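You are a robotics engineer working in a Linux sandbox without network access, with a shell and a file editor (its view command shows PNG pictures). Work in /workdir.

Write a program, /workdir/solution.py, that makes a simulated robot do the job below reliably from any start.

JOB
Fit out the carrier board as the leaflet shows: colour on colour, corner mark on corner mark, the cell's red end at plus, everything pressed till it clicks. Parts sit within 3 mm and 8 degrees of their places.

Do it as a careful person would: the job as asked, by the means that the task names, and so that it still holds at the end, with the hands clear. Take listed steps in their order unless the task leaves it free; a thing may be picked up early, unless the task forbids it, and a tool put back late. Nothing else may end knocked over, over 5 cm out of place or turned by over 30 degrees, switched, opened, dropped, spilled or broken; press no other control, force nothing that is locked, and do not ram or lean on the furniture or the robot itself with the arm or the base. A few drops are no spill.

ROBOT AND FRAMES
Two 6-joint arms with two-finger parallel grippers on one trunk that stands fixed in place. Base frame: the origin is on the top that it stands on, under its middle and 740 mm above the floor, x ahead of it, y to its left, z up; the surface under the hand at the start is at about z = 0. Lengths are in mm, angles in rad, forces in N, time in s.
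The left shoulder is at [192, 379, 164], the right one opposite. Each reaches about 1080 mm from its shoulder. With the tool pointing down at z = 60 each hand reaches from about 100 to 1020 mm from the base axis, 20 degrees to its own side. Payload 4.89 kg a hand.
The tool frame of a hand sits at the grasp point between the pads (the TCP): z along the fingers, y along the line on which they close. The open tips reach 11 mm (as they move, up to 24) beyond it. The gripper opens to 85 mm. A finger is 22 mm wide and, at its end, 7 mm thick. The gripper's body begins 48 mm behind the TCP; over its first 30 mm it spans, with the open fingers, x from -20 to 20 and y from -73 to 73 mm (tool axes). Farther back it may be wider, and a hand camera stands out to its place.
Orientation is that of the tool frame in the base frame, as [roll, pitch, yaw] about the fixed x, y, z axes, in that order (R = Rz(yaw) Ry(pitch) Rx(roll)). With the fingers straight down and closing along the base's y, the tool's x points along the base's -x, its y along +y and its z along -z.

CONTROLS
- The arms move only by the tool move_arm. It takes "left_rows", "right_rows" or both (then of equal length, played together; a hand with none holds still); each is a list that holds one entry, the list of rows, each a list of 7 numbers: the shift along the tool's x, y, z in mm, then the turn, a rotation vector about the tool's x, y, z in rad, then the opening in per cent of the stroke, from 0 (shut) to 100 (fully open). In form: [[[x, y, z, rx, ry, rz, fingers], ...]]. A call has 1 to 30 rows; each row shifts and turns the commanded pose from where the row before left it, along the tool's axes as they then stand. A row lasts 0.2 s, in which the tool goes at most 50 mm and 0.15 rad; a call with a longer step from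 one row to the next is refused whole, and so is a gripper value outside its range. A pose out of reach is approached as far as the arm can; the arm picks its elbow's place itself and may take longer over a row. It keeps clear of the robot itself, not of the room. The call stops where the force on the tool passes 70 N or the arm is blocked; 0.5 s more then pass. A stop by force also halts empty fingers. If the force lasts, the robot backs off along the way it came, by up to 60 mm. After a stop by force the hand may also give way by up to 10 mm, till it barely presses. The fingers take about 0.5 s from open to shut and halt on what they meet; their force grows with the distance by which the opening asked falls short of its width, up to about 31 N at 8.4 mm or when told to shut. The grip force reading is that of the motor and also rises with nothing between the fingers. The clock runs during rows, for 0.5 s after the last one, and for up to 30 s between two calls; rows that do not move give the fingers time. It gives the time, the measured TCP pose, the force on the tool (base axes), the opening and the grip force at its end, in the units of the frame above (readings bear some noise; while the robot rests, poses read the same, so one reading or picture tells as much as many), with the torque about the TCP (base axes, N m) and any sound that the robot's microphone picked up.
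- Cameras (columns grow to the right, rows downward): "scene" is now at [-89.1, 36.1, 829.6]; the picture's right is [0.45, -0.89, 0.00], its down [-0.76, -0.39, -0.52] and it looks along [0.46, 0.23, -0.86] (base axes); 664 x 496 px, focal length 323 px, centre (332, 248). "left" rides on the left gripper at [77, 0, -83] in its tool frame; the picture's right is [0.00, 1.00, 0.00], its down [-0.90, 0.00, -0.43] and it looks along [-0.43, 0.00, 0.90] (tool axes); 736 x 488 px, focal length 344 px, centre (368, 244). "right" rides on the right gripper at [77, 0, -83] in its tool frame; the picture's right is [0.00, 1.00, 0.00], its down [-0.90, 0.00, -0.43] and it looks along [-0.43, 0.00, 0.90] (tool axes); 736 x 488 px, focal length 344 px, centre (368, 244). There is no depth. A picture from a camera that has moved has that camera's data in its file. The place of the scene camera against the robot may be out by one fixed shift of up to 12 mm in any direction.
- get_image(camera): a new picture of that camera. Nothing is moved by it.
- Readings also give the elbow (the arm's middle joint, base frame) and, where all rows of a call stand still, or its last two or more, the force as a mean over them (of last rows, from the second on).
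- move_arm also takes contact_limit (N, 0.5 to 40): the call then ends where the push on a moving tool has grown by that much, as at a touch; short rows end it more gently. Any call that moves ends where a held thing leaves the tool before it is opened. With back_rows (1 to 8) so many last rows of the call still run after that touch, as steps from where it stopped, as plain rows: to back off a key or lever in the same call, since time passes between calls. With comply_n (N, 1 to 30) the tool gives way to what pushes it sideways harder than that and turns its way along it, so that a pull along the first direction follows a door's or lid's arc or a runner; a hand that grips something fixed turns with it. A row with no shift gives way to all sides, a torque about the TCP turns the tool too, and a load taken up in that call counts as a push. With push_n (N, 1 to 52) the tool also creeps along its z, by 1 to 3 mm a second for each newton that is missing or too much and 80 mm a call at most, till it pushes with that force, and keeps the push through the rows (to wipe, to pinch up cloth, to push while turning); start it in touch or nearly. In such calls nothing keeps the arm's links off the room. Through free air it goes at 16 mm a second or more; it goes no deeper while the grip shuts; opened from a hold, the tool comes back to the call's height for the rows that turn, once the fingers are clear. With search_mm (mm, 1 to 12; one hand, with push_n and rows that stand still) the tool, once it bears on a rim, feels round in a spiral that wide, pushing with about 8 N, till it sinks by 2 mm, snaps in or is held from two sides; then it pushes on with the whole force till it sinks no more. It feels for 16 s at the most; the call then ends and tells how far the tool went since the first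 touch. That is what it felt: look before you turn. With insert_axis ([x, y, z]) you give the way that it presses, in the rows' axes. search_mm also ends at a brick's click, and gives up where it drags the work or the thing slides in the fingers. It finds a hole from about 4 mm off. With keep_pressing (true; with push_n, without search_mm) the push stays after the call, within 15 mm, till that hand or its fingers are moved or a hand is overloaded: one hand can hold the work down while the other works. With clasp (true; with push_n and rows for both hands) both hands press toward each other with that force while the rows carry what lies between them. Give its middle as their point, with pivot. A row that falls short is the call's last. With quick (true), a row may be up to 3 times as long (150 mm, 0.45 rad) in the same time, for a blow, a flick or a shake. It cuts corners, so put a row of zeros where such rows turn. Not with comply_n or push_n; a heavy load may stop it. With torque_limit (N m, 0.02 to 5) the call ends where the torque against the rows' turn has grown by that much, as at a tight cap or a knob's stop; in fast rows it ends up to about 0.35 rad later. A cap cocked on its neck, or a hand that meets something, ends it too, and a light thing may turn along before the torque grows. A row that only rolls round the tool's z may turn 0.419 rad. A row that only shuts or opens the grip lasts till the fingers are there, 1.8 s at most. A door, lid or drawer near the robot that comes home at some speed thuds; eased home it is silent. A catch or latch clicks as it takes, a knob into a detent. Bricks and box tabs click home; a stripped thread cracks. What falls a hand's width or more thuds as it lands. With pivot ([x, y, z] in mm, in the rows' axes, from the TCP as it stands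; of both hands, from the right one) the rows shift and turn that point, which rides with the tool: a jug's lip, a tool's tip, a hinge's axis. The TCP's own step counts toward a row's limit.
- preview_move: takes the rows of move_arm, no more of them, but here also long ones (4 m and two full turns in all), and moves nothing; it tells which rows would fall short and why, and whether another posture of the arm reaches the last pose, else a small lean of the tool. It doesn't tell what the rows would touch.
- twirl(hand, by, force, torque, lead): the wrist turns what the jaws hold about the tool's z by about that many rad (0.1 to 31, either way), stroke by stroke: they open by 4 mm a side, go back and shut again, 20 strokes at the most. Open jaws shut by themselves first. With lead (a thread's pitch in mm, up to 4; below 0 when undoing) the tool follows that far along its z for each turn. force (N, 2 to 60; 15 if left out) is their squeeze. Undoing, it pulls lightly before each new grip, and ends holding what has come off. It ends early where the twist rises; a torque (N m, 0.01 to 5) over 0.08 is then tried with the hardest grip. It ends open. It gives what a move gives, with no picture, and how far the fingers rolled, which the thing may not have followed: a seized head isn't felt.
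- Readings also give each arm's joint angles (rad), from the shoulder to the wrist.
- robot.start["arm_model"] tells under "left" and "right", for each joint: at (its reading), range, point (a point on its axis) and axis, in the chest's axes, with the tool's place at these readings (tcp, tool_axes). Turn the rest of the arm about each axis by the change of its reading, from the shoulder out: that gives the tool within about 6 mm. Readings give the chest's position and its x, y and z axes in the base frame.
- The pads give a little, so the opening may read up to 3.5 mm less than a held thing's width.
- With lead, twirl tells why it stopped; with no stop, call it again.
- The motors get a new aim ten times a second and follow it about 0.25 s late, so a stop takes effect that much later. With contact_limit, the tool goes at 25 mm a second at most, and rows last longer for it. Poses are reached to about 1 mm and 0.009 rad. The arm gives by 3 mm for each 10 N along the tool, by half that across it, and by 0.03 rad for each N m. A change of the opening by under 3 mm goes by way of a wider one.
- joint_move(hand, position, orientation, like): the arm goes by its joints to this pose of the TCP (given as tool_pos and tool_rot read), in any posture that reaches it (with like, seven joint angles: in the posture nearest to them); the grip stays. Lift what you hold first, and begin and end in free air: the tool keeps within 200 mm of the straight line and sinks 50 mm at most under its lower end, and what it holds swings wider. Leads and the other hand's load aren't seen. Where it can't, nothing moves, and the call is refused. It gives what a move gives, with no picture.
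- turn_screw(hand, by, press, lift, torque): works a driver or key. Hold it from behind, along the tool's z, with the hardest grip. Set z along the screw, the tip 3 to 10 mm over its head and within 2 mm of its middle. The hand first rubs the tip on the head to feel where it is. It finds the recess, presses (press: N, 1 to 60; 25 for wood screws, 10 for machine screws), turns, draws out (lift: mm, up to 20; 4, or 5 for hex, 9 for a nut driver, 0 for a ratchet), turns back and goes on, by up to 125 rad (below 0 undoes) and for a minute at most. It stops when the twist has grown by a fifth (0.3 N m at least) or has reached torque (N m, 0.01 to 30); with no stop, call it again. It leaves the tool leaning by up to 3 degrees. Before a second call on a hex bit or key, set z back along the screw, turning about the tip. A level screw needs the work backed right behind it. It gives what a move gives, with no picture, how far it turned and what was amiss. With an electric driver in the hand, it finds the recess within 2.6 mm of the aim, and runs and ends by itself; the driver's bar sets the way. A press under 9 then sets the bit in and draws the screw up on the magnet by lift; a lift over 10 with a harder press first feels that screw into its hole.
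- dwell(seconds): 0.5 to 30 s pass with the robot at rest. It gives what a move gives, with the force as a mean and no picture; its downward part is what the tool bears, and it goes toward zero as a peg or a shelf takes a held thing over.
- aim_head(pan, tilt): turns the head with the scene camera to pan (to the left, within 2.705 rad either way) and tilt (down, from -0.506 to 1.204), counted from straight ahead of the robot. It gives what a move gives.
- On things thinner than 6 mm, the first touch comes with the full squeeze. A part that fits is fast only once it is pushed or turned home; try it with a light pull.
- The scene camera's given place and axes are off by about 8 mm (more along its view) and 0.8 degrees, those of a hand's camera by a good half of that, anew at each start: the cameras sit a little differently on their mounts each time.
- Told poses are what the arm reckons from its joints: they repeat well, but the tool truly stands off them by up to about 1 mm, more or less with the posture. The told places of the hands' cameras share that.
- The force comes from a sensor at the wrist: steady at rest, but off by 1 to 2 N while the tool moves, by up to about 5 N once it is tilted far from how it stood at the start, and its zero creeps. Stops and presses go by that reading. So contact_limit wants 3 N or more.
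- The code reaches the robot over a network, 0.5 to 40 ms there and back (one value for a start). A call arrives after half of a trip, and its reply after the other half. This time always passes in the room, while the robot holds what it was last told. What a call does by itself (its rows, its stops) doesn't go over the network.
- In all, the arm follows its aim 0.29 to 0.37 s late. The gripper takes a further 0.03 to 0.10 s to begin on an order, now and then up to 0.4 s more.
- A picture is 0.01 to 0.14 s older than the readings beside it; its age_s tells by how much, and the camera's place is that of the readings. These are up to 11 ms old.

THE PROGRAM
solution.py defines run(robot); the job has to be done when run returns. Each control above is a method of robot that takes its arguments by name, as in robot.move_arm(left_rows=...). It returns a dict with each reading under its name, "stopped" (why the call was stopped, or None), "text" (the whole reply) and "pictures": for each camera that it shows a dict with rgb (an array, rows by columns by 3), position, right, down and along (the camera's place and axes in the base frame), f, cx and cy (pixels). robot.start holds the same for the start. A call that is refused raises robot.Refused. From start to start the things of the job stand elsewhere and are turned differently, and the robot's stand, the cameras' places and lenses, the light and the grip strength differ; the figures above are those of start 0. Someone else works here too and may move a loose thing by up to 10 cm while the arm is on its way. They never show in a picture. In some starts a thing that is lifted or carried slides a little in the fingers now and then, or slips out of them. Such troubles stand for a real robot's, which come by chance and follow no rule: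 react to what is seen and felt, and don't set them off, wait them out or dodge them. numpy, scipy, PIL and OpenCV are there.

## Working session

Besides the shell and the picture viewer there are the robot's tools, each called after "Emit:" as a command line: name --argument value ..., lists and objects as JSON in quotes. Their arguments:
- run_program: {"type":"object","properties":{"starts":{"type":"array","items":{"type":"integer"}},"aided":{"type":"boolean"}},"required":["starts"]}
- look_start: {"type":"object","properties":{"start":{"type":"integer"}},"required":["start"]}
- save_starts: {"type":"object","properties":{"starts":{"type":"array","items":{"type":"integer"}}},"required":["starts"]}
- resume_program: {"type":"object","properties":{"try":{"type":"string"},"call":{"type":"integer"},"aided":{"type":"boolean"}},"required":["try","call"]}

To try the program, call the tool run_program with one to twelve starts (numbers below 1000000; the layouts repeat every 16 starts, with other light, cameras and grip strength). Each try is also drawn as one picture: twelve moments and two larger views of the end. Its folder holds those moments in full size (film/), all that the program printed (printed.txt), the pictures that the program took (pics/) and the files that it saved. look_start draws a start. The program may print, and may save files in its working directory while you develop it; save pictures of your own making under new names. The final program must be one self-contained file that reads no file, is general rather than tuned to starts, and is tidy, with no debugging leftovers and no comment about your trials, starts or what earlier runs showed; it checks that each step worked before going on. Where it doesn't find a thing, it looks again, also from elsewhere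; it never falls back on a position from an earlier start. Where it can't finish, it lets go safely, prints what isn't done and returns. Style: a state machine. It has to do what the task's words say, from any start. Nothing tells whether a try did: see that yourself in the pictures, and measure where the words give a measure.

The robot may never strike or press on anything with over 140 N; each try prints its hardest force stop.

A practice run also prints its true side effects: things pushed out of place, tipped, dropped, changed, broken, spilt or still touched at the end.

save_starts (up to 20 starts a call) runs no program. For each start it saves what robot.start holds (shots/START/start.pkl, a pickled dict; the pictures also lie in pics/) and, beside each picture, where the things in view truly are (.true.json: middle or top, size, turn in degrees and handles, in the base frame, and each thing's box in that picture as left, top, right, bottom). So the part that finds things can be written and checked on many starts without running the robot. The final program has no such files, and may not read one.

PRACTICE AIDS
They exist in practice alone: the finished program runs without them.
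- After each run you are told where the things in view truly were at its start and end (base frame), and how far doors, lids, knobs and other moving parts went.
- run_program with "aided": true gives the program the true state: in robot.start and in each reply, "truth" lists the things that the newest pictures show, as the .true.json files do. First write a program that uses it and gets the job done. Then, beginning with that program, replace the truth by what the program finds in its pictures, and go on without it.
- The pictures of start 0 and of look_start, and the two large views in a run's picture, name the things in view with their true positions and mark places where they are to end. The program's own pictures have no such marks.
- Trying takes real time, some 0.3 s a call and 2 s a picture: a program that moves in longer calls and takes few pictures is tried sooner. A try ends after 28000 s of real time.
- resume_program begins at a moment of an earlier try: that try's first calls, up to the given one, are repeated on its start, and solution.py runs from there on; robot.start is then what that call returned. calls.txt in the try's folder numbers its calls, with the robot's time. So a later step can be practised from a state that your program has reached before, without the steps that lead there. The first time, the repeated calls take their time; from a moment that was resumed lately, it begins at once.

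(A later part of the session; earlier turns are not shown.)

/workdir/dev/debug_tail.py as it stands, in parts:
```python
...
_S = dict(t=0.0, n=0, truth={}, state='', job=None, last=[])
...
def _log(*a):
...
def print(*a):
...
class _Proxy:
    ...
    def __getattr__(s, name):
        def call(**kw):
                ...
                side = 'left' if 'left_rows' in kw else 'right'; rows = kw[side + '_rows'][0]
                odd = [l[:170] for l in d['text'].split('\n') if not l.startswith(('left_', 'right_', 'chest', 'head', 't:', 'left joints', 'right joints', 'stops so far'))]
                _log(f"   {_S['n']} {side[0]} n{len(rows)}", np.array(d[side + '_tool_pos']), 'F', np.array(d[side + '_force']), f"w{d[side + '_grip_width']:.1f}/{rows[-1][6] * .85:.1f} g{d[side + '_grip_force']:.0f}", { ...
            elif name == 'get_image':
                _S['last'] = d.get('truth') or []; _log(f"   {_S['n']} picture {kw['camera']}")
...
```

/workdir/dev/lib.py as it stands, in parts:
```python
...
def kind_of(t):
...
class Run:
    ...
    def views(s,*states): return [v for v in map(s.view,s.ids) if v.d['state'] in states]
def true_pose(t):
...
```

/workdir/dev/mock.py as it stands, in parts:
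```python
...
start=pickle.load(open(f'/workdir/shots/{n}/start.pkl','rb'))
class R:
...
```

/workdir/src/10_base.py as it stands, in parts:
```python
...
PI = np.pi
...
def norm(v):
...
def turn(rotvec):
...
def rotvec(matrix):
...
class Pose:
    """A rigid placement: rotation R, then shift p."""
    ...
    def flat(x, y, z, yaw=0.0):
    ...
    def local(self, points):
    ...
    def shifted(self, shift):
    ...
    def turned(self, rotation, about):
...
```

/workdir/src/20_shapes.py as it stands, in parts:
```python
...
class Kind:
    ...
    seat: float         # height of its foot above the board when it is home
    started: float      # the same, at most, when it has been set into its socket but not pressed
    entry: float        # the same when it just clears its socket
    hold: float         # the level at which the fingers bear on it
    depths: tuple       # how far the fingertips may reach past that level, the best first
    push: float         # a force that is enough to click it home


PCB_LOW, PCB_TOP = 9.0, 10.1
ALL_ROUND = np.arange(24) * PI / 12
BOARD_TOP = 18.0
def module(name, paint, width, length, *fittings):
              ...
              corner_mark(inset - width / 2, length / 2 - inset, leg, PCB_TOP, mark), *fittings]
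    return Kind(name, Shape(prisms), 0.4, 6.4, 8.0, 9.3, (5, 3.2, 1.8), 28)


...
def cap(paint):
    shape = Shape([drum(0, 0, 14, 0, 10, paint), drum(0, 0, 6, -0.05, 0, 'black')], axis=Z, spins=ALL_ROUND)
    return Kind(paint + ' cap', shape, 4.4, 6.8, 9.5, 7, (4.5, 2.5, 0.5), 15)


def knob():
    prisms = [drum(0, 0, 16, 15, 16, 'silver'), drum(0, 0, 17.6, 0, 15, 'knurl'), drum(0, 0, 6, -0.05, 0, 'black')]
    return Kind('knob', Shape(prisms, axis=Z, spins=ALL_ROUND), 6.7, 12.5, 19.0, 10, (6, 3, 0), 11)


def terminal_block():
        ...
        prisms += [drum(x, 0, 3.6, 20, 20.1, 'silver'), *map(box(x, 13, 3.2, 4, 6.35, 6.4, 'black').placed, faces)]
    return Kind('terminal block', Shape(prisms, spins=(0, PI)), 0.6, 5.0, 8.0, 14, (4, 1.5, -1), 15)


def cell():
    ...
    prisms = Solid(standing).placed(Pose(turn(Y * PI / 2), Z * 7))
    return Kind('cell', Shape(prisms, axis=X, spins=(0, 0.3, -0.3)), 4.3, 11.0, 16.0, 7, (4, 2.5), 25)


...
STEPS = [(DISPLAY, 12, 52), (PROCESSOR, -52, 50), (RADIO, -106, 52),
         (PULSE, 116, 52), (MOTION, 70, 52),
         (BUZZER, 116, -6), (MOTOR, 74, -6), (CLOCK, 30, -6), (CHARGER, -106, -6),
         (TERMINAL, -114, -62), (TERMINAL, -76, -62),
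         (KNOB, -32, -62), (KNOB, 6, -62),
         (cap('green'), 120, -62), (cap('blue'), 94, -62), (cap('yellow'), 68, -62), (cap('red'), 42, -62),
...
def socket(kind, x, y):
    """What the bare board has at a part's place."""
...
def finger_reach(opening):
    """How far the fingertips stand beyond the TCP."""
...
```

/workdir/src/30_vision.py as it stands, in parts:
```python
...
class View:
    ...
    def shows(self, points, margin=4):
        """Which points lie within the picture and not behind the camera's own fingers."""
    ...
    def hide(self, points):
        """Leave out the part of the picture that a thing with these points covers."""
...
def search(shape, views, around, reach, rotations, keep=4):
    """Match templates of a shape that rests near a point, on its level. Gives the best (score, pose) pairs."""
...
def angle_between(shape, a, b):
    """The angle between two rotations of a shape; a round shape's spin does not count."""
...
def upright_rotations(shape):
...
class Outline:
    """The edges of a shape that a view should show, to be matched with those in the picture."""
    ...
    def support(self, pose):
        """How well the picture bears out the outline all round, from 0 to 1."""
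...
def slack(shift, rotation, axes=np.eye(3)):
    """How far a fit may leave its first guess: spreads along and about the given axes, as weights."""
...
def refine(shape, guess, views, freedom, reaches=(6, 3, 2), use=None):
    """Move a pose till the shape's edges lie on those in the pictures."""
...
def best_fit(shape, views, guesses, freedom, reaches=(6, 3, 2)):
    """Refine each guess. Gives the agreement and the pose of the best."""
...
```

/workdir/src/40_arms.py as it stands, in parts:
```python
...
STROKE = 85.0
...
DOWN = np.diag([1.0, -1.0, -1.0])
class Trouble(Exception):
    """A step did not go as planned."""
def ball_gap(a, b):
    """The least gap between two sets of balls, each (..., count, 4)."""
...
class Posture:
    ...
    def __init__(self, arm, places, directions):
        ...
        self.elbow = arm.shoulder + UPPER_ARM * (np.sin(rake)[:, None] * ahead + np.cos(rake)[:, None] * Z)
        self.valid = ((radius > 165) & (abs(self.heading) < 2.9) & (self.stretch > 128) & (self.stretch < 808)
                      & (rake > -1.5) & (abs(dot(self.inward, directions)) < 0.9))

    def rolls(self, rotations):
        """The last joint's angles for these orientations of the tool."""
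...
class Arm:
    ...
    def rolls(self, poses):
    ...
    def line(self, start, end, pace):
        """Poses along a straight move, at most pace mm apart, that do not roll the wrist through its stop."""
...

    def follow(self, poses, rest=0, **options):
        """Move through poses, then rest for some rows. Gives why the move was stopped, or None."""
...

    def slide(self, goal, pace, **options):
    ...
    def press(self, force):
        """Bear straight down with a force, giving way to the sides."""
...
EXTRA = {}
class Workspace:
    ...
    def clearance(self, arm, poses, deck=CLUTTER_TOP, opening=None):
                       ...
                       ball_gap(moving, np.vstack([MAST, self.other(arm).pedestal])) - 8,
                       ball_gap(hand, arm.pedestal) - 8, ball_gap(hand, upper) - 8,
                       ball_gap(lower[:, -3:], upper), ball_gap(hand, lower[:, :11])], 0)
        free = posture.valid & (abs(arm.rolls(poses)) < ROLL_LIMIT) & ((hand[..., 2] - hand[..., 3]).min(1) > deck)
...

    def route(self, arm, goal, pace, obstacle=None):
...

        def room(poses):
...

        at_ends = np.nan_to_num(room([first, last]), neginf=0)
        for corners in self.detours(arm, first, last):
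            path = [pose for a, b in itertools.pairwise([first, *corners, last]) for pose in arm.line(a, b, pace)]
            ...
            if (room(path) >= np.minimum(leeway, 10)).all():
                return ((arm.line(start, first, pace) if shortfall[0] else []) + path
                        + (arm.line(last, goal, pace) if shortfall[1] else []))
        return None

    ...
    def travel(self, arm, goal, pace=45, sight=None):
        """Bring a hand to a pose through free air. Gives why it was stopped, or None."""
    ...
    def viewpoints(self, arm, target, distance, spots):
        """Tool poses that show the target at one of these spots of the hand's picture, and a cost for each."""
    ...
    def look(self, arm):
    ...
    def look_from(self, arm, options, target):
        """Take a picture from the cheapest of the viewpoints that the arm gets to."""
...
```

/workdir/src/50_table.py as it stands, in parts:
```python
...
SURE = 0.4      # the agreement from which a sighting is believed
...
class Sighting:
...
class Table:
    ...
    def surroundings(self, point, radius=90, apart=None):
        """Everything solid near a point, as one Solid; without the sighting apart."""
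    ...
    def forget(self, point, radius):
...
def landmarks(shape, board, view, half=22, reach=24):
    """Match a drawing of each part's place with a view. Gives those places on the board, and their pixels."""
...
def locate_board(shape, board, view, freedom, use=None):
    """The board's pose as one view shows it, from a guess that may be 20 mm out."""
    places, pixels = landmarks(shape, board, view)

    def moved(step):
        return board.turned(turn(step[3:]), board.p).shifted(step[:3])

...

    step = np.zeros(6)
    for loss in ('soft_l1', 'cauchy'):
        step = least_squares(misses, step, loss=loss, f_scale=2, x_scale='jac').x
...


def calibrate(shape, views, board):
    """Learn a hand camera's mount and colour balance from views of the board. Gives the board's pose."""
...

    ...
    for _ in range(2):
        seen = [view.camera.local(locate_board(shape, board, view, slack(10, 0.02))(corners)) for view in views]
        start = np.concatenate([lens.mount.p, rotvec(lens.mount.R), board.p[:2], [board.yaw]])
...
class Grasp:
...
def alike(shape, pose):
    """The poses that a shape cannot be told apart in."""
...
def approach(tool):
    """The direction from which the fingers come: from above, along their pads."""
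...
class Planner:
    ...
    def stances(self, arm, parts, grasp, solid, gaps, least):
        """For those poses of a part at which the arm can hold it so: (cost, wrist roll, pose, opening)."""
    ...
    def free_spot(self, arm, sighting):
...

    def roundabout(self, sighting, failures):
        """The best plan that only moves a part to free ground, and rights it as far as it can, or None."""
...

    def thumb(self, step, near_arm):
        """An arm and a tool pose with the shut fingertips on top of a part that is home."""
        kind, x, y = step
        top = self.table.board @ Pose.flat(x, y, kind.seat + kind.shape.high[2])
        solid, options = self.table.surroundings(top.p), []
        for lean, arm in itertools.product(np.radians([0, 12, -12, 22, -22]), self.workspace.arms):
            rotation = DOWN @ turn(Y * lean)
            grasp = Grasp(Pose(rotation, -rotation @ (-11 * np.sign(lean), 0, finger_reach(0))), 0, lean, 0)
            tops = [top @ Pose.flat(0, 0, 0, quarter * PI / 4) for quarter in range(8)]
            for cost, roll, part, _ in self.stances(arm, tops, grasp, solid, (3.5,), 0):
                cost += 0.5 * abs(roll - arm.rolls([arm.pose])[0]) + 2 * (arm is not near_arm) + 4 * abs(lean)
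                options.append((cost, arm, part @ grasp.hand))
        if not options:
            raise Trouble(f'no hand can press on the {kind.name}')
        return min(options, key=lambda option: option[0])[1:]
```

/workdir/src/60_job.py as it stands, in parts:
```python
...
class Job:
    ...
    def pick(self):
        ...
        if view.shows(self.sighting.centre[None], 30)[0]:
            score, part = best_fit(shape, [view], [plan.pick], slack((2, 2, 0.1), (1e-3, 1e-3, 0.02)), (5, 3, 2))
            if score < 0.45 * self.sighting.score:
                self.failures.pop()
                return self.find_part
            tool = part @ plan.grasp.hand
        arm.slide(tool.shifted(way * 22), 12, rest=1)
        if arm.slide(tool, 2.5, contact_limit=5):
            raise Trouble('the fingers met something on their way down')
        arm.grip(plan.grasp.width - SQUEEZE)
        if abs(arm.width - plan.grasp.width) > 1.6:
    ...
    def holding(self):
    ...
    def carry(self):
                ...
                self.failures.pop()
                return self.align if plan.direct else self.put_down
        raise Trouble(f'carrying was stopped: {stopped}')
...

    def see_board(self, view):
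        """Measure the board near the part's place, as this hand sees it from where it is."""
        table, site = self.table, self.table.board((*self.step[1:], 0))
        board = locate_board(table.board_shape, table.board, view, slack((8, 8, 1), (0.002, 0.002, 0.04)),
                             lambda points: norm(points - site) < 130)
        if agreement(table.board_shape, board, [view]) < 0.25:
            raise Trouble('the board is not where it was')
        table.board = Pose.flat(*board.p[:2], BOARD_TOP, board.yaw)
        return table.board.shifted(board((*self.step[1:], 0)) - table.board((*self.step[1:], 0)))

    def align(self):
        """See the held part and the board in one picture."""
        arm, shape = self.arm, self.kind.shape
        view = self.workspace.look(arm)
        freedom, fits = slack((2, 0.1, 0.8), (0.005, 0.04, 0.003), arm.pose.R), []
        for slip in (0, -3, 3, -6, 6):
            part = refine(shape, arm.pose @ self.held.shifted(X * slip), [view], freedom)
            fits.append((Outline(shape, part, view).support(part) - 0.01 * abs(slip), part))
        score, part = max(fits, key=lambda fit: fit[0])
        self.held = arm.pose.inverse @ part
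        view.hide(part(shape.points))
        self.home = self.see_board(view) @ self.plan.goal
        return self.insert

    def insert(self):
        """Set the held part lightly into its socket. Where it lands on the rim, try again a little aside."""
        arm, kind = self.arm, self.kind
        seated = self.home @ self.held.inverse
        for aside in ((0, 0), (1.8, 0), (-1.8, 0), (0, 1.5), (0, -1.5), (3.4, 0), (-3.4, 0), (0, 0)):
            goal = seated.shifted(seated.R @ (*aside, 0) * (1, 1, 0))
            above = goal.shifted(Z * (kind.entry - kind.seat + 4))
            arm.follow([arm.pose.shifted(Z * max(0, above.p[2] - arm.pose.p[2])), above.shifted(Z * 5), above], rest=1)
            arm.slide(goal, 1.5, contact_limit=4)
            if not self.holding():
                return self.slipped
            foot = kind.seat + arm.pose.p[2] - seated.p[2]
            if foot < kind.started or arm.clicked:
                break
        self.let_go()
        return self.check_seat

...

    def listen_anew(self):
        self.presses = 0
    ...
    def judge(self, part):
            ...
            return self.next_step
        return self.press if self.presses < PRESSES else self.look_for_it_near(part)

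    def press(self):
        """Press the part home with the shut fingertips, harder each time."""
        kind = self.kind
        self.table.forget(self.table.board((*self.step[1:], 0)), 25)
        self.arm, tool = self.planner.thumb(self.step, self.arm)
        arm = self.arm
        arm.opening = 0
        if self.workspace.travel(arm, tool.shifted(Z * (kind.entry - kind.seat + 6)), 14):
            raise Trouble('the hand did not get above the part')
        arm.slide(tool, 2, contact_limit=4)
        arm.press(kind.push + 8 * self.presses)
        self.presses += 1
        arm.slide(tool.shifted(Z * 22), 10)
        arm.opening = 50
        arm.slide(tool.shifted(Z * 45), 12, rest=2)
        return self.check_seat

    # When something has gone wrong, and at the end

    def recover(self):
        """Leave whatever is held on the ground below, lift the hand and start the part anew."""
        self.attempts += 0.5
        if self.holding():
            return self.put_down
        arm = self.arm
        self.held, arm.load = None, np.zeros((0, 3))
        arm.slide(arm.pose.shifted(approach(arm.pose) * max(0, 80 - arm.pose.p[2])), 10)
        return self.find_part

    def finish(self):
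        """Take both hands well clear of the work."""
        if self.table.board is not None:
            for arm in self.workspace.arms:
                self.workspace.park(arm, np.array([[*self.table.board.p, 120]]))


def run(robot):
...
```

```bash
cd /workdir; f() { sed 's/  */ /g; s/stopped in row/STOP/; s/the force on the tool changed.*//; s/left hand out of reach, approached as far as the arm can//' | cut -c1-170; }; grep -B12 'closed to 21.6' runs/015_start14/log.txt | f; echo; awk '/^check_seat \[charger/{n++} n>=1' runs/015_start14/log.txt | grep -v 'picture\|^find_part\|=find_part\|^[a-z_]* \[' | head -70 | f
```

```text
 =inspect clock:0.68<[471.9 399.9 -0.1] y-69.5 t0.0> ERR [ 0.9 -0.1 -0.1] yaw -0.5 tt 0 near [] cpu 2.8
choose_grasp [clock] t=730.5
 =choose_grasp left direct cost 0.7 w26.0 open 34.0 lean 0 [ 0. 0. -5.] <[30. -6. 0.4] y-0.0 t0.0> cpu 0.1
pick [clock] t=730.5
 309 l n30 [473.5 395.3 72.9] F [ 0.4 -0.5 -0.3] w34.3/34.0 g0 
 310 l n5 [471.9 400.4 72.9] F [-0.1 -0.9 -0.6] w34.3/34.0 g0 
 311 picture left
 312 l n3 [471.6 399.2 49.8] F [ 0.4 -0.4 -0.3] w34.3/34.0 g0 
 313 l n9 [472.2 399.5 27.4] F [ 0.1 0. -0.6] w34.3/34.0 g0 {'contact_limit': 5}
 314 l n3 [472.2 399.5 27.3] F [ 0.3 -0.1 -0.3] w21.6/21.0 g0 
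 315 l n3 [472.2 399.5 27.3] F [ 0.1 0.1 -0.6] w34.3/34.0 g0 
 =pick score=0.69 <[472. 399.8 -0.1] y-69.2 t0.0> ERR [ 1. -0.2 -0.1] yaw -0.2 tt 0 cpu 0.2
PRINT pick: the fingers closed to 21.6 mm on a part of 26 mm

 =check_seat score=0.21 <[280.7 124.7 21.8] y-88.6 t4.7> ERR [ 3.2 -1.3 2.6] yaw 0.4 tt 23 cpu 0.7
 455 l n4 [225.8 153.3 102.3] F [ 0.3 -0.1 -0.7] w38.1/38.0 g0 
 457 l n6 [319.8 171.6 102.1] F [-0.4 -0.4 -0.7] w38.1/38.0 g0 
 =inspect charger:0.74<[280.6 125.2 23.9] y-88.5 t22.6> ERR [ 1.1 -1. 0.9] yaw 0.5 tt 23 near [] cpu 3.5
 =choose_grasp left direct cost 2.9 w24.0 open 32.0 lean 12 [-0. -0. -1.8] <[-106. -6. 0.4] y-0.0 t0.0> cpu 1.7
 459 l n19 [273.7 123. 100.2] F [-0.2 0.2 -1. ] w32.1/32.0 g0 
 =pick score=0.28 <[280.7 125.2 23.9] y-87.9 t22.6> ERR [ 1.2 -1. 0.9] yaw 1.1 tt 23 cpu 0.2
 461 l n4 [306.8 70.5 106. ] F [-0.4 0. -0.5] w32.1/32.0 g0 
 463 l n7 [306.6 179.1 106. ] F [ 0.3 -0.1 -0.7] w32.1/32.0 g0 
 =inspect charger:0.78<[280.6 124.9 24.1] y-89.2 t23.6> ERR [ 1. -1.1 0.7] yaw -0.2 tt 23 near [] cpu 4.3
 =choose_grasp left direct cost 2.9 w24.0 open 32.0 lean 12 [-0. -0. -1.8] <[-106. -6. 0.4] y-0.0 t0.0> cpu 2.0
 465 l n9 [272.9 125.5 99.8] F [ 0.1 0.4 -1. ] w32.1/32.0 g0 
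 =pick score=0.20 <[280.5 124.9 24.1] y-88.9 t23.6> ERR [ 0.9 -1.2 0.7] yaw 0.1 tt 23 cpu 0.2
 467 l n4 [306.4 70.6 106.4] F [-0.2 0.3 -0.4] w32.1/32.0 g0 
 469 l n7 [306.1 179.1 105.9] F [-0.1 0. -0.6] w32.1/32.0 g0 
 =inspect charger:0.79<[280.8 124.9 24.2] y-89.2 t24.0> ERR [ 1.1 -1.1 0.6] yaw -0.2 tt 23 near [] cpu 3.6
 =choose_grasp left direct cost 2.9 w24.0 open 32.0 lean 12 [-0. -0. -1.8] <[-106. -6. 0.4] y-0.0 t0.0> cpu 1.5
 471 l n9 [272.5 125.5 99.4] F [-0.1 0.2 -1.1] w32.1/32.0 g0 
 =pick score=0.26 <[280.6 124.6 24.2] y-89.2 t24.0> ERR [ 0.9 -1.4 0.6] yaw -0.2 tt 23 cpu 0.1
 473 l n4 [306.4 70.2 105.6] F [-0.1 0.1 -0.8] w32.1/32.0 g0 
 475 l n7 [306.4 179. 105.4] F [ 0.1 -0.2 -0.6] w32.1/32.0 g0 
 =inspect charger:0.78<[280.8 124.8 23.7] y-89.2 t24.0> ERR [ 1.1 -1.2 0.2] yaw -0.2 tt 23 near [] cpu 4.0
 =choose_grasp left direct cost 2.9 w24.0 open 32.0 lean 12 [-0. -0. -1.8] <[-106. -6. 0.4] y-0.0 t0.0> cpu 2.0
 477 l n9 [272.1 125.1 99.6] F [ 0.1 0.4 -0.7] w32.1/32.0 g0 
 =pick score=0.24 <[280.8 124.6 23.7] y-89.0 t24.0> ERR [ 1.1 -1.4 0.2] yaw 0.0 tt 23 cpu 0.1
 479 l n5 [306.5 70. 105.5] F [ 0. 0.4 -0.6] w32.1/32.0 g0 
 481 l n7 [306.9 178.8 105.7] F [-0.1 0.3 -0.5] w32.1/32.0 g0 
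 =inspect charger:0.79<[280.7 124.8 23.9] y-89.4 t23.5> ERR [ 1.1 -1.2 0.4] yaw -0.4 tt 23 near [] cpu 4.4
 =choose_grasp left direct cost 2.9 w24.0 open 32.0 lean 12 [-0. -0. -1.8] <[-106. -6. 0.4] y-0.0 t0.0> cpu 2.3
 483 l n9 [272.2 125.2 99.8] F [ 0.3 0.6 -0.8] w32.1/32.0 g0 
 =pick score=0.29 <[280.7 124.7 23.9] y-89.1 t23.6> ERR [ 1.1 -1.3 0.4] yaw -0.1 tt 23 cpu 0.1
 485 l n4 [306.5 69.9 106.4] F [-0.1 0.3 -0.6] w32.1/32.0 g0 
 487 l n7 [306.4 178.2 106.1] F [ 0.1 -0.2 -0.4] w32.1/32.0 g0 
 =inspect charger:0.79<[280.6 124.8 24.4] y-89.2 t24.3> ERR [ 0.9 -1.2 0.7] yaw -0.2 tt 23 near [] cpu 4.4
 =choose_grasp left direct cost 2.9 w24.0 open 32.0 lean 12 [-0. -0. -1.8] <[-106. -6. 0.4] y-0.0 t0.0> cpu 2.0
 489 l n9 [271.8 125.3 99.4] F [ 0.1 0.4 -0.4] w32.1/32.0 g0 
 =pick score=0.28 <[280.4 124.7 24.4] y-89.2 t24.3> ERR [ 0.7 -1.2 0.7] yaw -0.2 tt 23 cpu 0.1
 491 l n5 [307. 70.6 105.8] F [-0.4 0.1 -0.3] w32.1/32.0 g0 
 493 l n7 [306.8 179. 105.9] F [ 0. 0.3 -0.4] w32.1/32.0 g0 
 =inspect charger:0.78<[280.6 124.8 24.1] y-89.3 t23.7> ERR [ 1. -1.2 0.6] yaw -0.3 tt 23 near [] cpu 4.1
 =choose_grasp left direct cost 2.9 w24.0 open 32.0 lean 12 [-0. -0. -1.8] <[-106. -6. 0.4] y-0.0 t0.0> cpu 2.0
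 495 l n9 [272.2 125.3 100. ] F [-0.3 1. -0.6] w32.1/32.0 g0 
 =pick score=0.26 <[280.5 124.7 24.1] y-89.1 t23.7> ERR [ 0.8 -1.3 0.6] yaw -0.1 tt 23 cpu 0.2
 497 l n4 [306.3 71.1 106.1] F [-0.2 0.4 -0.4] w32.1/32.0 g0 
 499 l n7 [306.6 178.8 106.8] F [-0.3 -0.1 -0.6] w32.1/32.0 g0 
 =inspect charger:0.52<[280. 128.1 19.7] y-83.2 t17.6> ERR [ 1.6 0.7 -2.8] yaw 5.8 tt 23 near [] cpu 1.6
 =choose_grasp left direct cost 4.3 w32.0 open 36.4 lean 0 [ 0. 0. -1.8] <[-106. -6. 0.4] y-0.0 t0.0> cpu 3.5
 501 l n25 [263.7 120.4 93.6] F [ 0. 0.7 -0.7] w35.9/36.4 g0 
 503 l n3 [267.7 122.4 71.1] F [-0.3 0.7 -0.6] w35.9/36.4 g0 
 504 l n9 [272.7 122.5 49.4] F [-0.1 0.5 -0.5] w35.9/36.4 g0 {'contact_limit': 5}
 505 l n3 [272.6 122.5 49.4] F [-0.2 0.6 -0.9] w32.7/27.0 g18 
 =pick score=0.24 <[279.6 129.4 19.7] y-84.2 t17.6> ERR [ 1.2 2.1 -2.8] yaw 4.8 tt 23 cpu 0.2
 506 l n5 [272.6 121.8 84.3] F [-0.4 0.8 -1. ] w32.7/27.0 g18 
 507 l n9 [280.5 123.9 79.9] F [-0.2 0.3 -0.3] w32.7/27.0 g18 
 =carry cpu 0.0
 =align score=0.33 <[280.7 126.8 48.7] y-89.2 t1.6> ERR [-0.3 3.9 0.4] yaw 1.8 tt 16 moved [-3.1 -0.1 -0. ] [-0.1 1.5 0. ] home <[279.6 124.5 19.4] y-89.1 t0.0> cpu 1.0
 509 l n4 [280.1 120.7 62.5] F [-0.5 0.1 -0.6] w32.7/27.0 g17 
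 510 l n9 [279.1 120.2 51.3] F [-0.3 -3.6 0.8] w32.4/27.0 g19 {'contact_limit': 4}
 511 l n3 [278.8 121.6 51. ] F [-0.1 -0.1 0. ] w38.3/38.0 g0 
 512 l n6 [278.6 121.6 95.8] F [-0.5 0.2 -0.9] w38.3/38.0 g0 
 =insert foot=1.21 cpu 0.0
 =check_seat score=0.09 <[280.4 124.1 18. ] y-89.1 t5.4> ERR [-0.7 6.7 -2.1] yaw 0.9 tt 0 cpu 0.9
PRINT The charger is given up.
 =next_step cpu 0.0
 514 r n7 [ 142.1 -893.2 224.9] F [0.6 0.6 0.5] w50.8/50.0 g0 
 515 l n14 [ 112.8 -251.9 84.5] F [ 0.1 0.5 -0.4] w38.3/38.0 g0 
 517 l n16 [ 164.6 -269.1 76.6] F [-1. 0. -0.7] w38.3/38.0 g0 
 =inspect terminal block:0.54<[ 107.1 -310.6 -0. ] y5.6 t0.0> ERR [ 0.1 -0.6 -0. ] yaw -0.4 tt 0 near ['buzzer:0.29', 'buzzer:0.22', 'knob:0.20', 'buzzer:0.20', 'yellow c
 =choose_grasp left direct cost 4.8 w21.0 open 29.0 lean -12 [ 0. 0. -1.5] <[-114. -62. 0.6] y0.0 t0.0> cpu 1.2
 519 l n9 [ 108. -304.9 81.1] F [-0.1 -0.1 -1. ] w29.2/29.0 g0 
```

```bash
cd /workdir; f() { sed 's/  */ /g; s/stopped in row/STOP/; s/the force on the tool changed.*//' | cut -c1-150; }; grep -A40 'closed to 21.6' runs/015_start14/log.txt | grep '=inspect' | f; cat > /tmp/a.py <<'EOF'
import sys;sys.path.insert(0,'/workdir/dev')
from lib import *
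np.set_printoptions(precision=2,suppress=True,linewidth=160)
T=[];Fa=[];A=[]
rng=np.random.default_rng(0)
for name in ['015_start1','015_start14']:
  r=Run(name)
  for v in r.views('pick'):
    k=STEPS[v.d['step']][0];tool=Pose(*v.d['tool'])
    ts=[t for t in v.d['truth'] if kind_of(t) is k and t['tilt']<3 and norm((np.array(t['centre'])-tool.p)[:2])<40]
    if not ts: continue
    p=true_pose(ts[0]);fr=slack((2, 2, 0.1), (1e-3, 1e-3, 0.02))
    q=refine(k.shape,p,[v],fr,(5,3,2));s=Outline(k.shape,q,v).support(q);T.append((round(float(s),2),k.name))
    for _ in range(3):
        a=rng.uniform(0,7);p2=p.shifted(np.array([np.cos(a),np.sin(a),0])*rng.uniform(15,40))
        if v.shows(p2.p[None],30)[0]:
            q=refine(k.shape,p2,[v],fr,(5,3,2));Fa.append(Outline(k.shape,q,v).support(q))
print(sorted(T)[:10],len(T));print(np.sort(Fa)[::-1][:15],len(Fa))
EOF
OMP_NUM_THREADS=1 python /tmp/a.py; cat runs/015*/log.txt | awk '/^align/{n=$2} /=align score/{print $2, n}' | sort | head -8
```

```text
 =inspect clock:0.04<[476.8 399.5 18.8] y-102.1 t97.4> ERR [-57.6 -79.2 -0.5] yaw -30.1 tt 0 near [] cpu 3.3
 =inspect clock:0.68<[529.2 478.7 -0.5] y-72.2 t0.0> ERR [ 1.2 -0.3 -0.5] yaw -0.2 tt 0 near [] cpu 1.6
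[(0.59, 'terminal block'), (0.6, 'terminal block'), (0.61, 'processor'), (0.62, 'knob'), (0.63, 'red cap'), (0.64, 'knob'), (0.66, 'knob'), (0.67, 'knob'), (0.69, 'terminal block'), (0.72, 'charger')] 40
[0.17 0.17 0.16 0.15 0.15 0.15 0.14 0.14 0.13 0.13 0.13 0.13 0.13 0.13 0.12] 115
score=0.33 [charger]
score=0.39 [red
score=0.43 [clock]
score=0.43 [red
score=0.44 [blue
score=0.47 [buzzer]
score=0.48 [charger]
score=0.48 [yellow
```

```bash
cd /workdir; cat > dev/ed.py <<'EOF'
def sub(path, old, new, count=1):
    s = open('/workdir/src/' + path).read()
    assert s.count(old) >= 1, (path, old[:60], 'missing')
    assert count != 1 or s.count(old) == 1, (path, old[:60], s.count(old))
    open('/workdir/src/' + path, 'w').write(s.replace(old, new))
def between(path, start, end, new):
    s = open('/workdir/src/' + path).read()
    i = s.index(start); j = s.index(end, i + 1) if end else len(s)
    open('/workdir/src/' + path, 'w').write(s[:i] + new + s[j:])
EOF
cat > /tmp/e.py <<'EOF'
import sys; sys.path.insert(0,'/workdir/dev')
from ed import *
S='20_shapes.py'
sub(S,"    started: float      # the same, at most, when it has been set into its socket but not pressed\n","    rest: float         # the same when it has been set into its socket but not pressed\n")
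sub(S,"    push: float         # a force that is enough to click it home\n","""    push: float         # a force that is enough to click it home
    deck: float         # the level at which the fingertips press on it
    spread: float = 0   # their opening then; a module rocks in its socket, so it is pressed along both headers
""")
sub(S,"0.4, 6.4, 8.0, 9.3, (5, 3.2, 1.8), 28)","0.4, 5.4, 8.4, 9.3, (5, 3.2, 1.8), 28, PCB_TOP, min(width - 7, 23))")
sub(S,"4.4, 6.8, 9.5, 7, (4.5, 2.5, 0.5), 15)","4.4, 5.2, 9.5, 7, (4.5, 2.5, 0.5), 15, 10)")
sub(S,"6.7, 12.5, 19.0, 10, (6, 3, 0), 11)","6.7, 8.0, 19.0, 10, (6, 3, 0), 12, 16)")
sub(S,"0.6, 5.0, 8.0, 14, (4, 1.5, -1), 15)","0.6, 2.0, 8.4, 14, (4, 1.5, -1), 16, 20)")
sub(S,"4.3, 11.0, 16.0, 7, (4, 2.5), 25)","4.3, 9.0, 16.0, 7, (4, 2.5), 25, 14)")
A='40_arms.py'
sub(A,"(self.stretch > 128)","(self.stretch > 156)")
sub(A,"""ball_gap(hand, arm.pedestal) - 8, ball_gap(hand, upper) - 8,
                       ball_gap(lower[:, -3:], upper), ball_gap""","""ball_gap(hand, arm.pedestal) - 8, ball_gap(hand, upper) - 10,
                       ball_gap(lower[:, -3:], upper) - 33, ball_gap""")
sub(A,'''    def follow(self, poses''','''    def can_follow(self, poses):
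        """Whether the robot, by its own account, gets through these poses."""
        rows, before = [], self.pose
        for pose in poses[::-1][::len(poses) // 30 + 1][::-1]:
            step = before.inverse @ pose
            rows.append([*map(float, step.p), *map(float, rotvec(step.R)), float(self.opening / STROKE * 100)])
            before = pose
        return 'fall short' not in self.robot.preview_move(**{self.side + '_rows': [rows]})['text']

    def follow(self, poses''')
sub(A,'''        at_ends = np.nan_to_num(room([first, last]), neginf=0)
''','''        at_ends, refusals = np.nan_to_num(room([first, last]), neginf=0), 0
''')
sub(A,'''                return ((arm.line(start, first, pace) if shortfall[0] else []) + path
                        + (arm.line(last, goal, pace) if shortfall[1] else []))
''','''                path = ((arm.line(start, first, pace) if shortfall[0] else []) + path
                        + (arm.line(last, goal, pace) if shortfall[1] else []))
                if arm.can_follow(path):
                    return path
                refusals += 1
                if refusals == 25:
                    break
''')
T='50_table.py'
sub(T,'''    """The board's pose as one view shows it, from a guess that may be 20 mm out."""
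    places, pixels = landmarks(shape, board, view)

''','''    """The board as one view shows it, from a guess that may be 20 mm out: its outline's support, and its pose."""
    def fit(guess):
        pose = refine(shape, guess, [view], freedom, (8, 4, 2), use)
        return Outline(shape, pose, view).support(pose), pose

''')
between(T,"    step = np.zeros(6)\n    for loss in","def calibrate",'''    first = fit(board)
    if first[0] > 0.62:
        return first
    (places, pixels), step = landmarks(shape, board, view), np.zeros(6)
    for loss in ('soft_l1', 'cauchy'):
        step = least_squares(misses, step, loss=loss, f_scale=2, x_scale='jac').x
    return max(first, fit(moved(step)), key=lambda found: found[0])


''')
sub(T,"locate_board(shape, board, view, slack(10, 0.02))(corners)","locate_board(shape, board, view, slack(10, 0.02))[1](corners)")
between(T,"    def thumb(",None,'''    def thumb(self, step, near_arm):
        """An arm and a tool pose with the fingertips on top of a part that is home."""
        kind, x, y = step
        top = self.table.board @ Pose.flat(x, y, kind.seat + kind.deck)
        tops = [top @ Pose.flat(0, 0, 0, yaw) for yaw in np.arange(0, 8, 4 if kind.spread else 1) * PI / 4]
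        solid, options = self.table.surroundings(top.p), []
        for lean, arm in itertools.product(np.radians([0, 6, -6, 12, -12, 22, -22]), self.workspace.arms):
            rotation = DOWN @ turn(Z * PI / 2) @ turn(Y * lean)
            hand = Pose(rotation, -rotation @ (-11 * np.sign(lean), 0, finger_reach(kind.spread)))
            for cost, roll, part, _ in self.stances(arm, tops, Grasp(hand, kind.spread, lean, 0), solid, (1.5,), -1):
                cost += 0.5 * abs(roll - arm.rolls([arm.pose])[0]) + 2 * (arm is not near_arm) + 60 * abs(lean)
                options.append((cost, arm, part @ hand))
        if not options:
            raise Trouble(f'no hand can press on the {kind.name}')
        return min(options, key=lambda option: option[0])[1:]


''')
J='60_job.py'
sub(J,'''            score, part = best_fit(shape, [view], [plan.pick], slack((2, 2, 0.1), (1e-3, 1e-3, 0.02)), (5, 3, 2))
            if score < 0.45 * self.sighting.score:
''','''            part = refine(shape, plan.pick, [view], slack((2, 2, 0.1), (1e-3, 1e-3, 0.02)), (5, 3, 2))
            score = Outline(shape, part, view).support(part)
            if score < 0.33 - 0.03 * self.attempts:
''')
sub(J,'''        arm.slide(tool.shifted(way * 22), 12, rest=1)
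        if arm.slide(tool, 2.5, contact_limit=5):
            raise Trouble('the fingers met something on their way down')
''','''        if arm.slide(tool.shifted(way * 22), 12, rest=1) or arm.slide(tool, 2.5, contact_limit=5):
            raise Trouble('the fingers did not get down beside the part')
''')
sub(J,'''                self.failures.pop()
                return self.align if''','''                return self.align if''')
between(J,"    def see_board(","    def listen_anew",'''    def see_board(self, view):
        """The board as this hand sees it near the part's place, or None if it is no longer there."""
        table, site = self.table, self.table.board((*self.step[1:], 0))
        score, board = locate_board(table.board_shape, table.board, view, slack((8, 8, 0.1), (0.002, 0.002, 0.04)),
                                    lambda points: norm(points - site) < 130)
        if score < 0.42:
            return None
        table.board = Pose.flat(*board.p[:2], BOARD_TOP, board.yaw)
        return table.board.shifted(board((*self.step[1:], 0)) - table.board((*self.step[1:], 0)))

    def find_board_again(self):
        """The board has been moved: look for it from higher up."""
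        table, shape, around = self.table, self.table.board_shape, self.table.board.p
        self.attempts += 1
        for distance in (280, 380):
            view = self.workspace.look_from(self.arm, self.workspace.viewpoints(self.arm, around, distance, MIDDLE), around)
            for _, guess in search(shape, [view], around * (1, 1, 0), 130, upright_rotations(shape), 2):
                score, board = locate_board(shape, guess, view, slack((20, 20, 0.1), (0.002, 0.002, 0.1)))
                if score > 0.42 and self.attempts < ATTEMPTS:
                    table.board = Pose.flat(*board.p[:2], BOARD_TOP, board.yaw)
                    return self.carry if self.holding() else self.look_for_it_near(self.place(table.board))
        raise Trouble('the board is not where it was')

    def place(self, board):
        return board @ Pose.flat(*self.step[1:], self.kind.seat)

    def align(self):
        """See the held part, which may have slid or swung in the fingers, and the board in one picture."""
        arm, shape = self.arm, self.kind.shape
        view = self.workspace.look(arm)
        freedom, fits = slack((2, 0.1, 0.8), (0.005, 0.04, 0.003), arm.pose.R), []
        for slid, swung in [(slid, 0) for slid in (0, -3, 3, -6, 6)] + [(0, swung) for swung in (-0.25, 0.25, -0.5, 0.5)]:
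            guess = self.held.turned(turn(Y * swung), self.held(Z * self.kind.hold)).shifted(X * slid)
            part = refine(shape, arm.pose @ guess, [view], freedom)
            fits.append((Outline(shape, part, view).support(part) - 0.01 * abs(slid) - 0.1 * (swung != 0), part))
        score, part = max(fits, key=lambda fit: fit[0])
        self.held = arm.pose.inverse @ part
        view.hide(part(shape.points))
        board = self.see_board(view)
        if board is None:
            return self.find_board_again
        self.home = board @ self.plan.goal
        return self.insert

    def insert(self):
        """Set the held part lightly into its socket. Where it lands on the rim, try again a little aside."""
        arm, kind = self.arm, self.kind
        resting, depth = (self.home @ self.held.inverse).shifted(Z * (kind.rest - kind.seat)), kind.entry - kind.rest
        for aside in ((0, 0), (1.8, 0), (-1.8, 0), (0, 1.5), (0, -1.5), (3.4, 0), (-3.4, 0)):
            goal = resting.shifted(resting.R @ (*aside, 0) * (1, 1, 0))
            above = goal.shifted(Z * (depth + 4))
            arm.follow([arm.pose.shifted(Z * max(0, above.p[2] - arm.pose.p[2])), above.shifted(Z * 5), above], rest=1)
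            arm.slide(goal, 1.5, contact_limit=4)
            if not self.holding():
                return self.slipped
            short = arm.pose.p[2] - resting.p[2]
            if short < 0.4 * depth:
                self.let_go()
                return self.check_seat
        raise Trouble(f'the {kind.name} does not enter its socket')

    def check_seat(self):
        """Look how the part sits in its socket."""
        kind, view = self.kind, self.workspace.look(self.arm)
        board = self.see_board(view)
        if board is None:
            return self.find_board_again
        home = self.place(board)
        guesses = [home] + [home @ Pose(turn(X * rock), Z * (kind.rest - kind.seat))
                            for rock in ((0, -0.3, 0.3, -0.55, 0.55) if kind.spread else (0,))]
        freedom = slack((0.15, 0.3, 1), (0.1, 0.05, 0.01), board.R)
        fits = [refine(kind.shape, guess, [view], freedom, (5, 3, 2)) for guess in guesses]
        score, part = max(((Outline(kind.shape, fit, view).support(fit), fit) for fit in fits), key=lambda fit: fit[0])
        return self.judge(part) if score > SURE and self.in_socket(part) else self.look_for_it_near(home)

    def in_socket(self, part):
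        home = self.place(self.table.board)
        square = max(pose.R[:, 0] @ home.R[:, 0] for pose in alike(self.kind.shape, part)) > 0.95
        return square and angle_between(self.kind.shape, part.R, home.R) % PI < PI and norm((part.p - home.p)[:2]) < 4.5

''')
sub(J,'''        return square and angle_between(self.kind.shape, part.R, home.R) % PI < PI and norm((part.p - home.p)[:2]) < 4.5
''','''        return square and norm((part.p - home.p)[:2]) < 4.5
''')
sub(J,'''        square = max(pose.R[:, 0] @ home.R[:, 0] for pose in alike(self.kind.shape, part)) > 0.95
        return square and norm((part.p - home.p)[:2]) < 4.5
''','''        return any(pose.R[:, 0] @ home.R[:, 0] > 0.95 and pose.tilt < 0.75 and norm((pose.p - home.p)[:2]) < 4.5
                   for pose in alike(self.kind.shape, part))
''')
sub(J,'''        return self.press if self.presses < PRESSES else self.look_for_it_near(part)
''','''        self.sighting = Sighting(self.kind, part, 1)
        return self.press if self.presses < PRESSES else self.look_for_it_near(part)
''')
between(J,"    def press(self)","    def finish",'''    def press(self):
        """Press the part home with the fingertips, harder each time; a module's raised end is first drawn level."""
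        kind, part, home = self.kind, self.sighting.pose, self.place(self.table.board)
        self.table.forget(home.p, 25)
        self.arm, tool = self.planner.thumb(self.step, self.arm)
        arm = self.arm
        end = (0, np.sign(part.R[2, 1]) * min(kind.shape.high[1], 14) if kind.spread else 0, kind.deck)
        raised = home.local(part(end)) - end if kind.spread else Z * (kind.rest - kind.seat)
        touch = tool.shifted(home.R @ raised)
        arm.opening = kind.spread
        if self.workspace.travel(arm, touch.shifted(Z * 8), 14):
            raise Trouble('the hand did not get above the part')
        level = tool.shifted(home.R @ (raised[0], 0, min(raised[2], kind.rest - kind.seat - 1)))
        arm.follow(arm.line(arm.pose, touch, 2) + arm.line(touch, level, 1.5), contact_limit=12)
        arm.press(kind.push + 8 * self.presses)
        self.presses += 1
        arm.slide(arm.pose.shifted(Z * 22), 10)
        arm.opening = 50
        arm.slide(tool.shifted(Z * 45), 12, rest=2)
        return self.check_seat

    # When something has gone wrong, and at the end

    def recover(self):
        """Set whatever is held aside, or else lift the hand; then start the part anew."""
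        arm, plan = self.arm, self.plan
        self.attempts += 0.5
        if self.holding():
            goal = self.planner.aside(arm, Sighting(self.kind, arm.pose @ self.held, 1), plan.grasp) if plan.direct else None
            plan.goal, plan.direct = goal, False
            return self.carry if goal else self.put_down
        self.held, arm.load = None, np.zeros((0, 3))
        arm.slide(arm.pose.shifted(approach(arm.pose) * max(0, 80 - arm.pose.p[2])), 10)
        return self.find_part

''')
sub(T,'''    def roundabout(self''','''    def aside(self, arm, held, grasp):
        """A pose on free ground in which to leave a held part, or None."""
        spot = self.free_spot(arm, held)
        rests = self.set_down(arm, held.kind, grasp, spot, self.table.surroundings(spot))
        return min(rests, key=lambda rest: rest[0])[2] if rests else None

    def roundabout(self''')
EOF
python /tmp/e.py; cat > dev/hook_sub.py <<'EOF'
_init = Job.__init__
def _i(self, r):
    _init(self, r); self.waiting = [STEPS[i] for i in (0, 3, 4, 5, 6, 7, 8)]
    if r.start['truth'][0]['centre'][0] > 350: EXTRA['comply_n'] = 2
Job.__init__ = _i
EOF
python - <<'EOF'
p='/workdir/dev/debug_tail.py';s=open(p).read()
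s=s.replace("""            elif name == 'get_image':""","""            elif name == 'preview_move' and 'fall short' in d['text']: _log(f"   {_S['n']} PREVIEW", d['text'][d['text'].find('('):][:100])
            elif name == 'get_image':""")
s=s.replace("l[:170] for l in d['text'].split('\\n')","l.replace('the force on the tool changed by as much as was asked', 'touch').split('; the commanded')[0][:170] for l in d['text'].split('\\n')")
open(p,'w').write(s)
EOF
./build.sh dev/hook_sub.py; sed -n 1,60p dev/mock.py | cut -c1-200 | grep -n preview
```

```text
1980 solution.py
```

Emit:
run_program --starts '[1,14]' --aided true

```text
start 1: the program ran to its end; ended at 103 s after 160 calls; force stops 0; side effects: none; picture: runs/017_start1/film.png
truly, at the start (base frame, mm): green carrier board middle [382.0, -59.0, 18.0], turned -89.0 degrees; teal radio module middle [575.0, 209.0, 7.0], turned -133.0 degrees; black processor module middle [221.0, 81.0, 7.0], turned -75.0 degrees; blue display module middle [372.0, 422.0, 7.0], turned -111.0 degrees; purple motion sensor module middle [303.0, 300.0, 10.0], turned -124.0 degrees; red pulse sensor module middle [516.0, -64.0, 6.0], turned 74.0 degrees; white charging module middle [202.0, 10.0, 7.0], turned -62.0 degrees; yellow clock module middle [155.0, 210.0, 7.0], turned 116.0 degrees; orange vibration module middle [205.0, 287.0, 7.0], turned 75.0 degrees; grey buzzer module middle [333.0, 145.0, 14.0], turned 36.0 degrees; green terminal block middle [348.0, -312.0, 14.0], turned 15.0 degrees; green terminal block middle [263.0, -441.0, 14.0], turned 132.0 degrees; knurled silver knob middle [322.0, -468.0, 12.0], turned 122.0 degrees; knurled silver knob middle [429.0, -363.0, 12.0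], turned 142.0 degrees; red button cap middle [195.0, -261.0, 5.0], turned -31.0 degrees; yellow button cap middle [483.0, -341.0, 9.0], turned 23.0 degrees
truly, at the end (base frame, mm): green carrier board middle [382.0, -59.0, 18.0], turned -89.0 degrees; teal radio module middle [575.0, 209.0, 7.0], turned -133.0 degrees; black processor module middle [221.0, 81.0, 7.0], turned -75.0 degrees; blue display module middle [372.0, 422.0, 7.0], turned -111.0 degrees; purple motion sensor module middle [303.0, 300.0, 10.0], turned -124.0 degrees; red pulse sensor module middle [516.0, -64.0, 6.0], turned 74.0 degrees; white charging module middle [202.0, 10.0, 7.0], turned -62.0 degrees; yellow clock module middle [155.0, 210.0, 7.0], turned 116.0 degrees; orange vibration module middle [205.0, 287.0, 7.0], turned 75.0 degrees; grey buzzer module middle [333.0, 145.0, 14.0], turned 36.0 degrees; green terminal block middle [348.0, -312.0, 14.0], turned 15.0 degrees; knurled silver knob middle [429.0, -363.0, 12.0], turned 142.0 degrees; red button cap middle [195.0, -261.0, 5.0], turned -31.0 degrees; blue lithium cell middle [555.0, -329.0, 7.0], turned 85.0 degrees; knob tray middle [370.0, -370.0, 6.0], turned -90.0 degrees
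[156] learn_cameras: the right camera finds no place to look from
fitted 0 calls 160 sim 102.7 real 131 cpu 51

start 14: the program ran to its end; ended at 1752 s after 2136 calls; force stops 0; side effects: none; picture: runs/017_start14/film.png
truly, at the start (base frame, mm): green carrier board middle [287.0, 20.0, 18.0], turned -89.0 degrees; teal radio module middle [367.0, 429.0, 11.0], turned 174.0 degrees; black processor module middle [149.0, 140.0, 7.0], turned 5.0 degrees; blue display module middle [287.0, 391.0, 11.0], turned 52.0 degrees; purple motion sensor module middle [262.0, 241.0, 10.0], turned -118.0 degrees; red pulse sensor module middle [463.0, 264.0, 6.0], turned -51.0 degrees; yellow clock module middle [471.0, 400.0, 7.0], turned -69.0 degrees; orange vibration module middle [90.0, 204.0, 7.0], turned 98.0 degrees; grey buzzer module middle [82.0, 130.0, 10.0], turned 166.0 degrees; green terminal block middle [117.0, -144.0, 10.0], turned 161.0 degrees; knurled silver knob middle [128.0, -49.0, 8.0], turned 132.0 degrees; knurled silver knob middle [390.0, -283.0, 12.0], turned 85.0 degrees; yellow button cap middle [115.0, -239.0, 5.0], turned -12.0 degrees; blue button cap middle [386.0, -332.0, 9.0], turned 81.0 degrees; green button cap middle [158.0, -350.0, 9.0], turned -116.0 degrees; blue lithium cell middle [347.0, -335.0, 11.0], turned 75.0 degrees
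truly, at the end (base frame, mm): green carrier board middle [287.0, 20.0, 18.0], turned -89.0 degrees; teal radio module middle [367.0, 429.0, 11.0], turned 174.0 degrees; black processor module middle [149.0, 140.0, 7.0], turned 5.0 degrees; purple motion sensor module middle [264.0, 239.0, 10.0], turned -118.0 degrees; red pulse sensor module middle [354.0, 272.0, 10.0], turned 1.0 degrees; white charging module middle [148.0, 499.0, 7.0], turned -80.0 degrees; yellow clock module middle [470.0, 397.0, 7.0], turned -70.0 degrees; orange vibration module middle [282.0, -54.0, 25.0], turned -89.0 degrees; grey buzzer module middle [82.0, 130.0, 10.0], turned 166.0 degrees; green terminal block middle [117.0, -144.0, 10.0], turned 161.0 degrees; green terminal block middle [107.0, -310.0, 10.0], turned 6.0 degrees; knurled silver knob middle [128.0, -49.0, 8.0], turned 132.0 degrees; knurled silver knob middle [390.0, -283.0, 12.0], turned 85.0 degrees; yellow button cap middle [115.0, -239.0, 5.0], turned -12.0 degrees; green button cap middle [158.0, -350.0, 9.0], turned -116.0 degrees; blue lithium cell middle [347.0, -335.0, 11.0], turned 75.0 degrees
[332] pick: the right arm finds no clear way
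[364] pick: the right arm finds no clear way
[396] pick: the right arm finds no clear way
[428] pick: the right arm finds no clear way
[460] pick: the right arm finds no clear way
[492] pick: the right arm finds no clear way
[524] pick: the right arm finds no clear way
[525] The display is given up.
[563] carry: the left arm finds no clear way
[607] carry: the left arm finds no clear way
[651] carry: the left arm finds no clear way
[695] carry: the left arm finds no clear way
[739] carry: the left arm finds no clear way
[783] carry: the left arm finds no clear way
[827] carry: the left arm finds no clear way
[833] The pulse sensor is given up.
[871] carry: the left arm finds no clear way
[897] carry: the left arm finds no clear way
[938] carry: the left arm finds no clear way
[964] carry: the left arm finds no clear way
[1005] carry: the left arm finds no clear way
[1031] carry: the left arm finds no clear way
[1072] carry: the left arm finds no clear way
[1098] carry: the left arm finds no clear way
[1139] carry: the left arm finds no clear way
[1165] carry: the left arm finds no clear way
[1168] The motion sensor is given up.
[1203] pick: the left arm finds no clear way
[1235] pick: the left arm finds no clear way
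[1267] pick: the left arm finds no clear way
[1299] pick: the left arm finds no clear way
[1331] pick: the left arm finds no clear way
[1363] pick: the left arm finds no clear way
[1395] pick: the left arm finds no clear way
[1396] The buzzer is given up.
[1481] carry: the left arm finds no clear way
[1507] carry: the left arm finds no clear way
[1549] carry: the left arm finds no clear way
[1575] carry: the left arm finds no clear way
[1616] carry: the left arm finds no clear way
[1642] carry: the left arm finds no clear way
[1683] carry: the left arm finds no clear way
[1709] carry: the left arm finds no clear way
[1750] carry: the left arm finds no clear way
[1776] carry: the left arm finds no clear way
[1779] The clock is given up.
[1844] carry: the left arm finds no clear way
[1971] carry: the left arm finds no clear way
[2003] carry: the left arm finds no clear way
[2037] carry: the left arm finds no clear way
[2129] carry: the left arm finds no clear way
[2132] The charger is given up.
fitted 1 calls 2136 sim 1752.5 real 2069 cpu 660
```

```bash
cd /workdir; cat runs/017*/log.txt | grep PREVIEW | sed 's/^ *[0-9]* PREVIEW (row [0-9]*: //; s/short by [0-9.]* mm and [0-9.]* rad.*//' | sort | uniq -c; grep PREVIEW runs/017_start1/log.txt | head -4;  grep PREVIEW runs/017_start14/log.txt | awk 'NR%150==1'; grep -B6 -m1 PREVIEW runs/017_start1/log.txt | cut -c1-150
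```

```text
   1460 the arm would meet the other arm; 
     21 the arm would meet the robot's body; 
   32 PREVIEW (row 7: the arm would meet the other arm; short by 39.0 mm and 0.07 rad; no clear posture reaches th
   33 PREVIEW (row 7: the arm would meet the other arm; short by 40.0 mm and 0.07 rad; no clear posture reaches th
   34 PREVIEW (row 8: the arm would meet the other arm; short by 4.0 mm and 0.0 rad; no clear posture reaches the 
   35 PREVIEW (row 8: the arm would meet the other arm; short by 3.0 mm and 0.0 rad; no clear posture reaches the 
   7 PREVIEW (row 25: the arm would meet the other arm; short by 13.0 mm and 0.105 rad; no clear posture reaches 
   164 PREVIEW (row 22: the arm would meet the other arm; short by 47.0 mm and 0.052 rad; no clear posture reaches 
   372 PREVIEW (row 17: the arm would meet the other arm; short by 16.0 mm and 0.105 rad; no clear posture reaches 
   583 PREVIEW (row 11: the arm would meet the other arm; short by 20.0 mm and 0.07 rad; no clear posture reaches t
   847 PREVIEW (row 10: the arm would meet the other arm; short by 6.0 mm and 0.017 rad; no clear posture reaches t
   1048 PREVIEW (row 11: the arm would meet the other arm; short by 8.0 mm and 0.017 rad; no clear posture reaches t
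   1243 PREVIEW (row 4: the arm would meet the other arm; short by 25.0 mm and 0.052 rad; no clear posture reaches t
   1483 PREVIEW (row 21: the arm would meet the other arm; short by 25.0 mm and 0.035 rad; no clear posture reaches 
   1685 PREVIEW (row 11: the arm would meet the other arm; short by 18.0 mm and 0.035 rad; no clear posture reaches 
   2124 PREVIEW (row 20: the arm would meet the other arm; short by 57.0 mm and 0.07 rad; no clear posture reaches t
   24 l n26 [334.9 -14.9 108.4] F [-0.1  0.1  0.3] w85.0/85.0 g0 
   25 picture left
   27 l n15 [ 353.3 -135.9  172.2] F [-0.4 -0.3 -0.7] w85.0/85.0 g0 
   28 picture left
   30 l n26 [ 335.6 -104.7  108.1] F [ 0.  -0.3  0.5] w85.0/85.0 g0 
   31 picture left
   32 PREVIEW (row 7: the arm would meet the other arm; short by 39.0 mm and 0.07 rad; no clear posture reaches th
```

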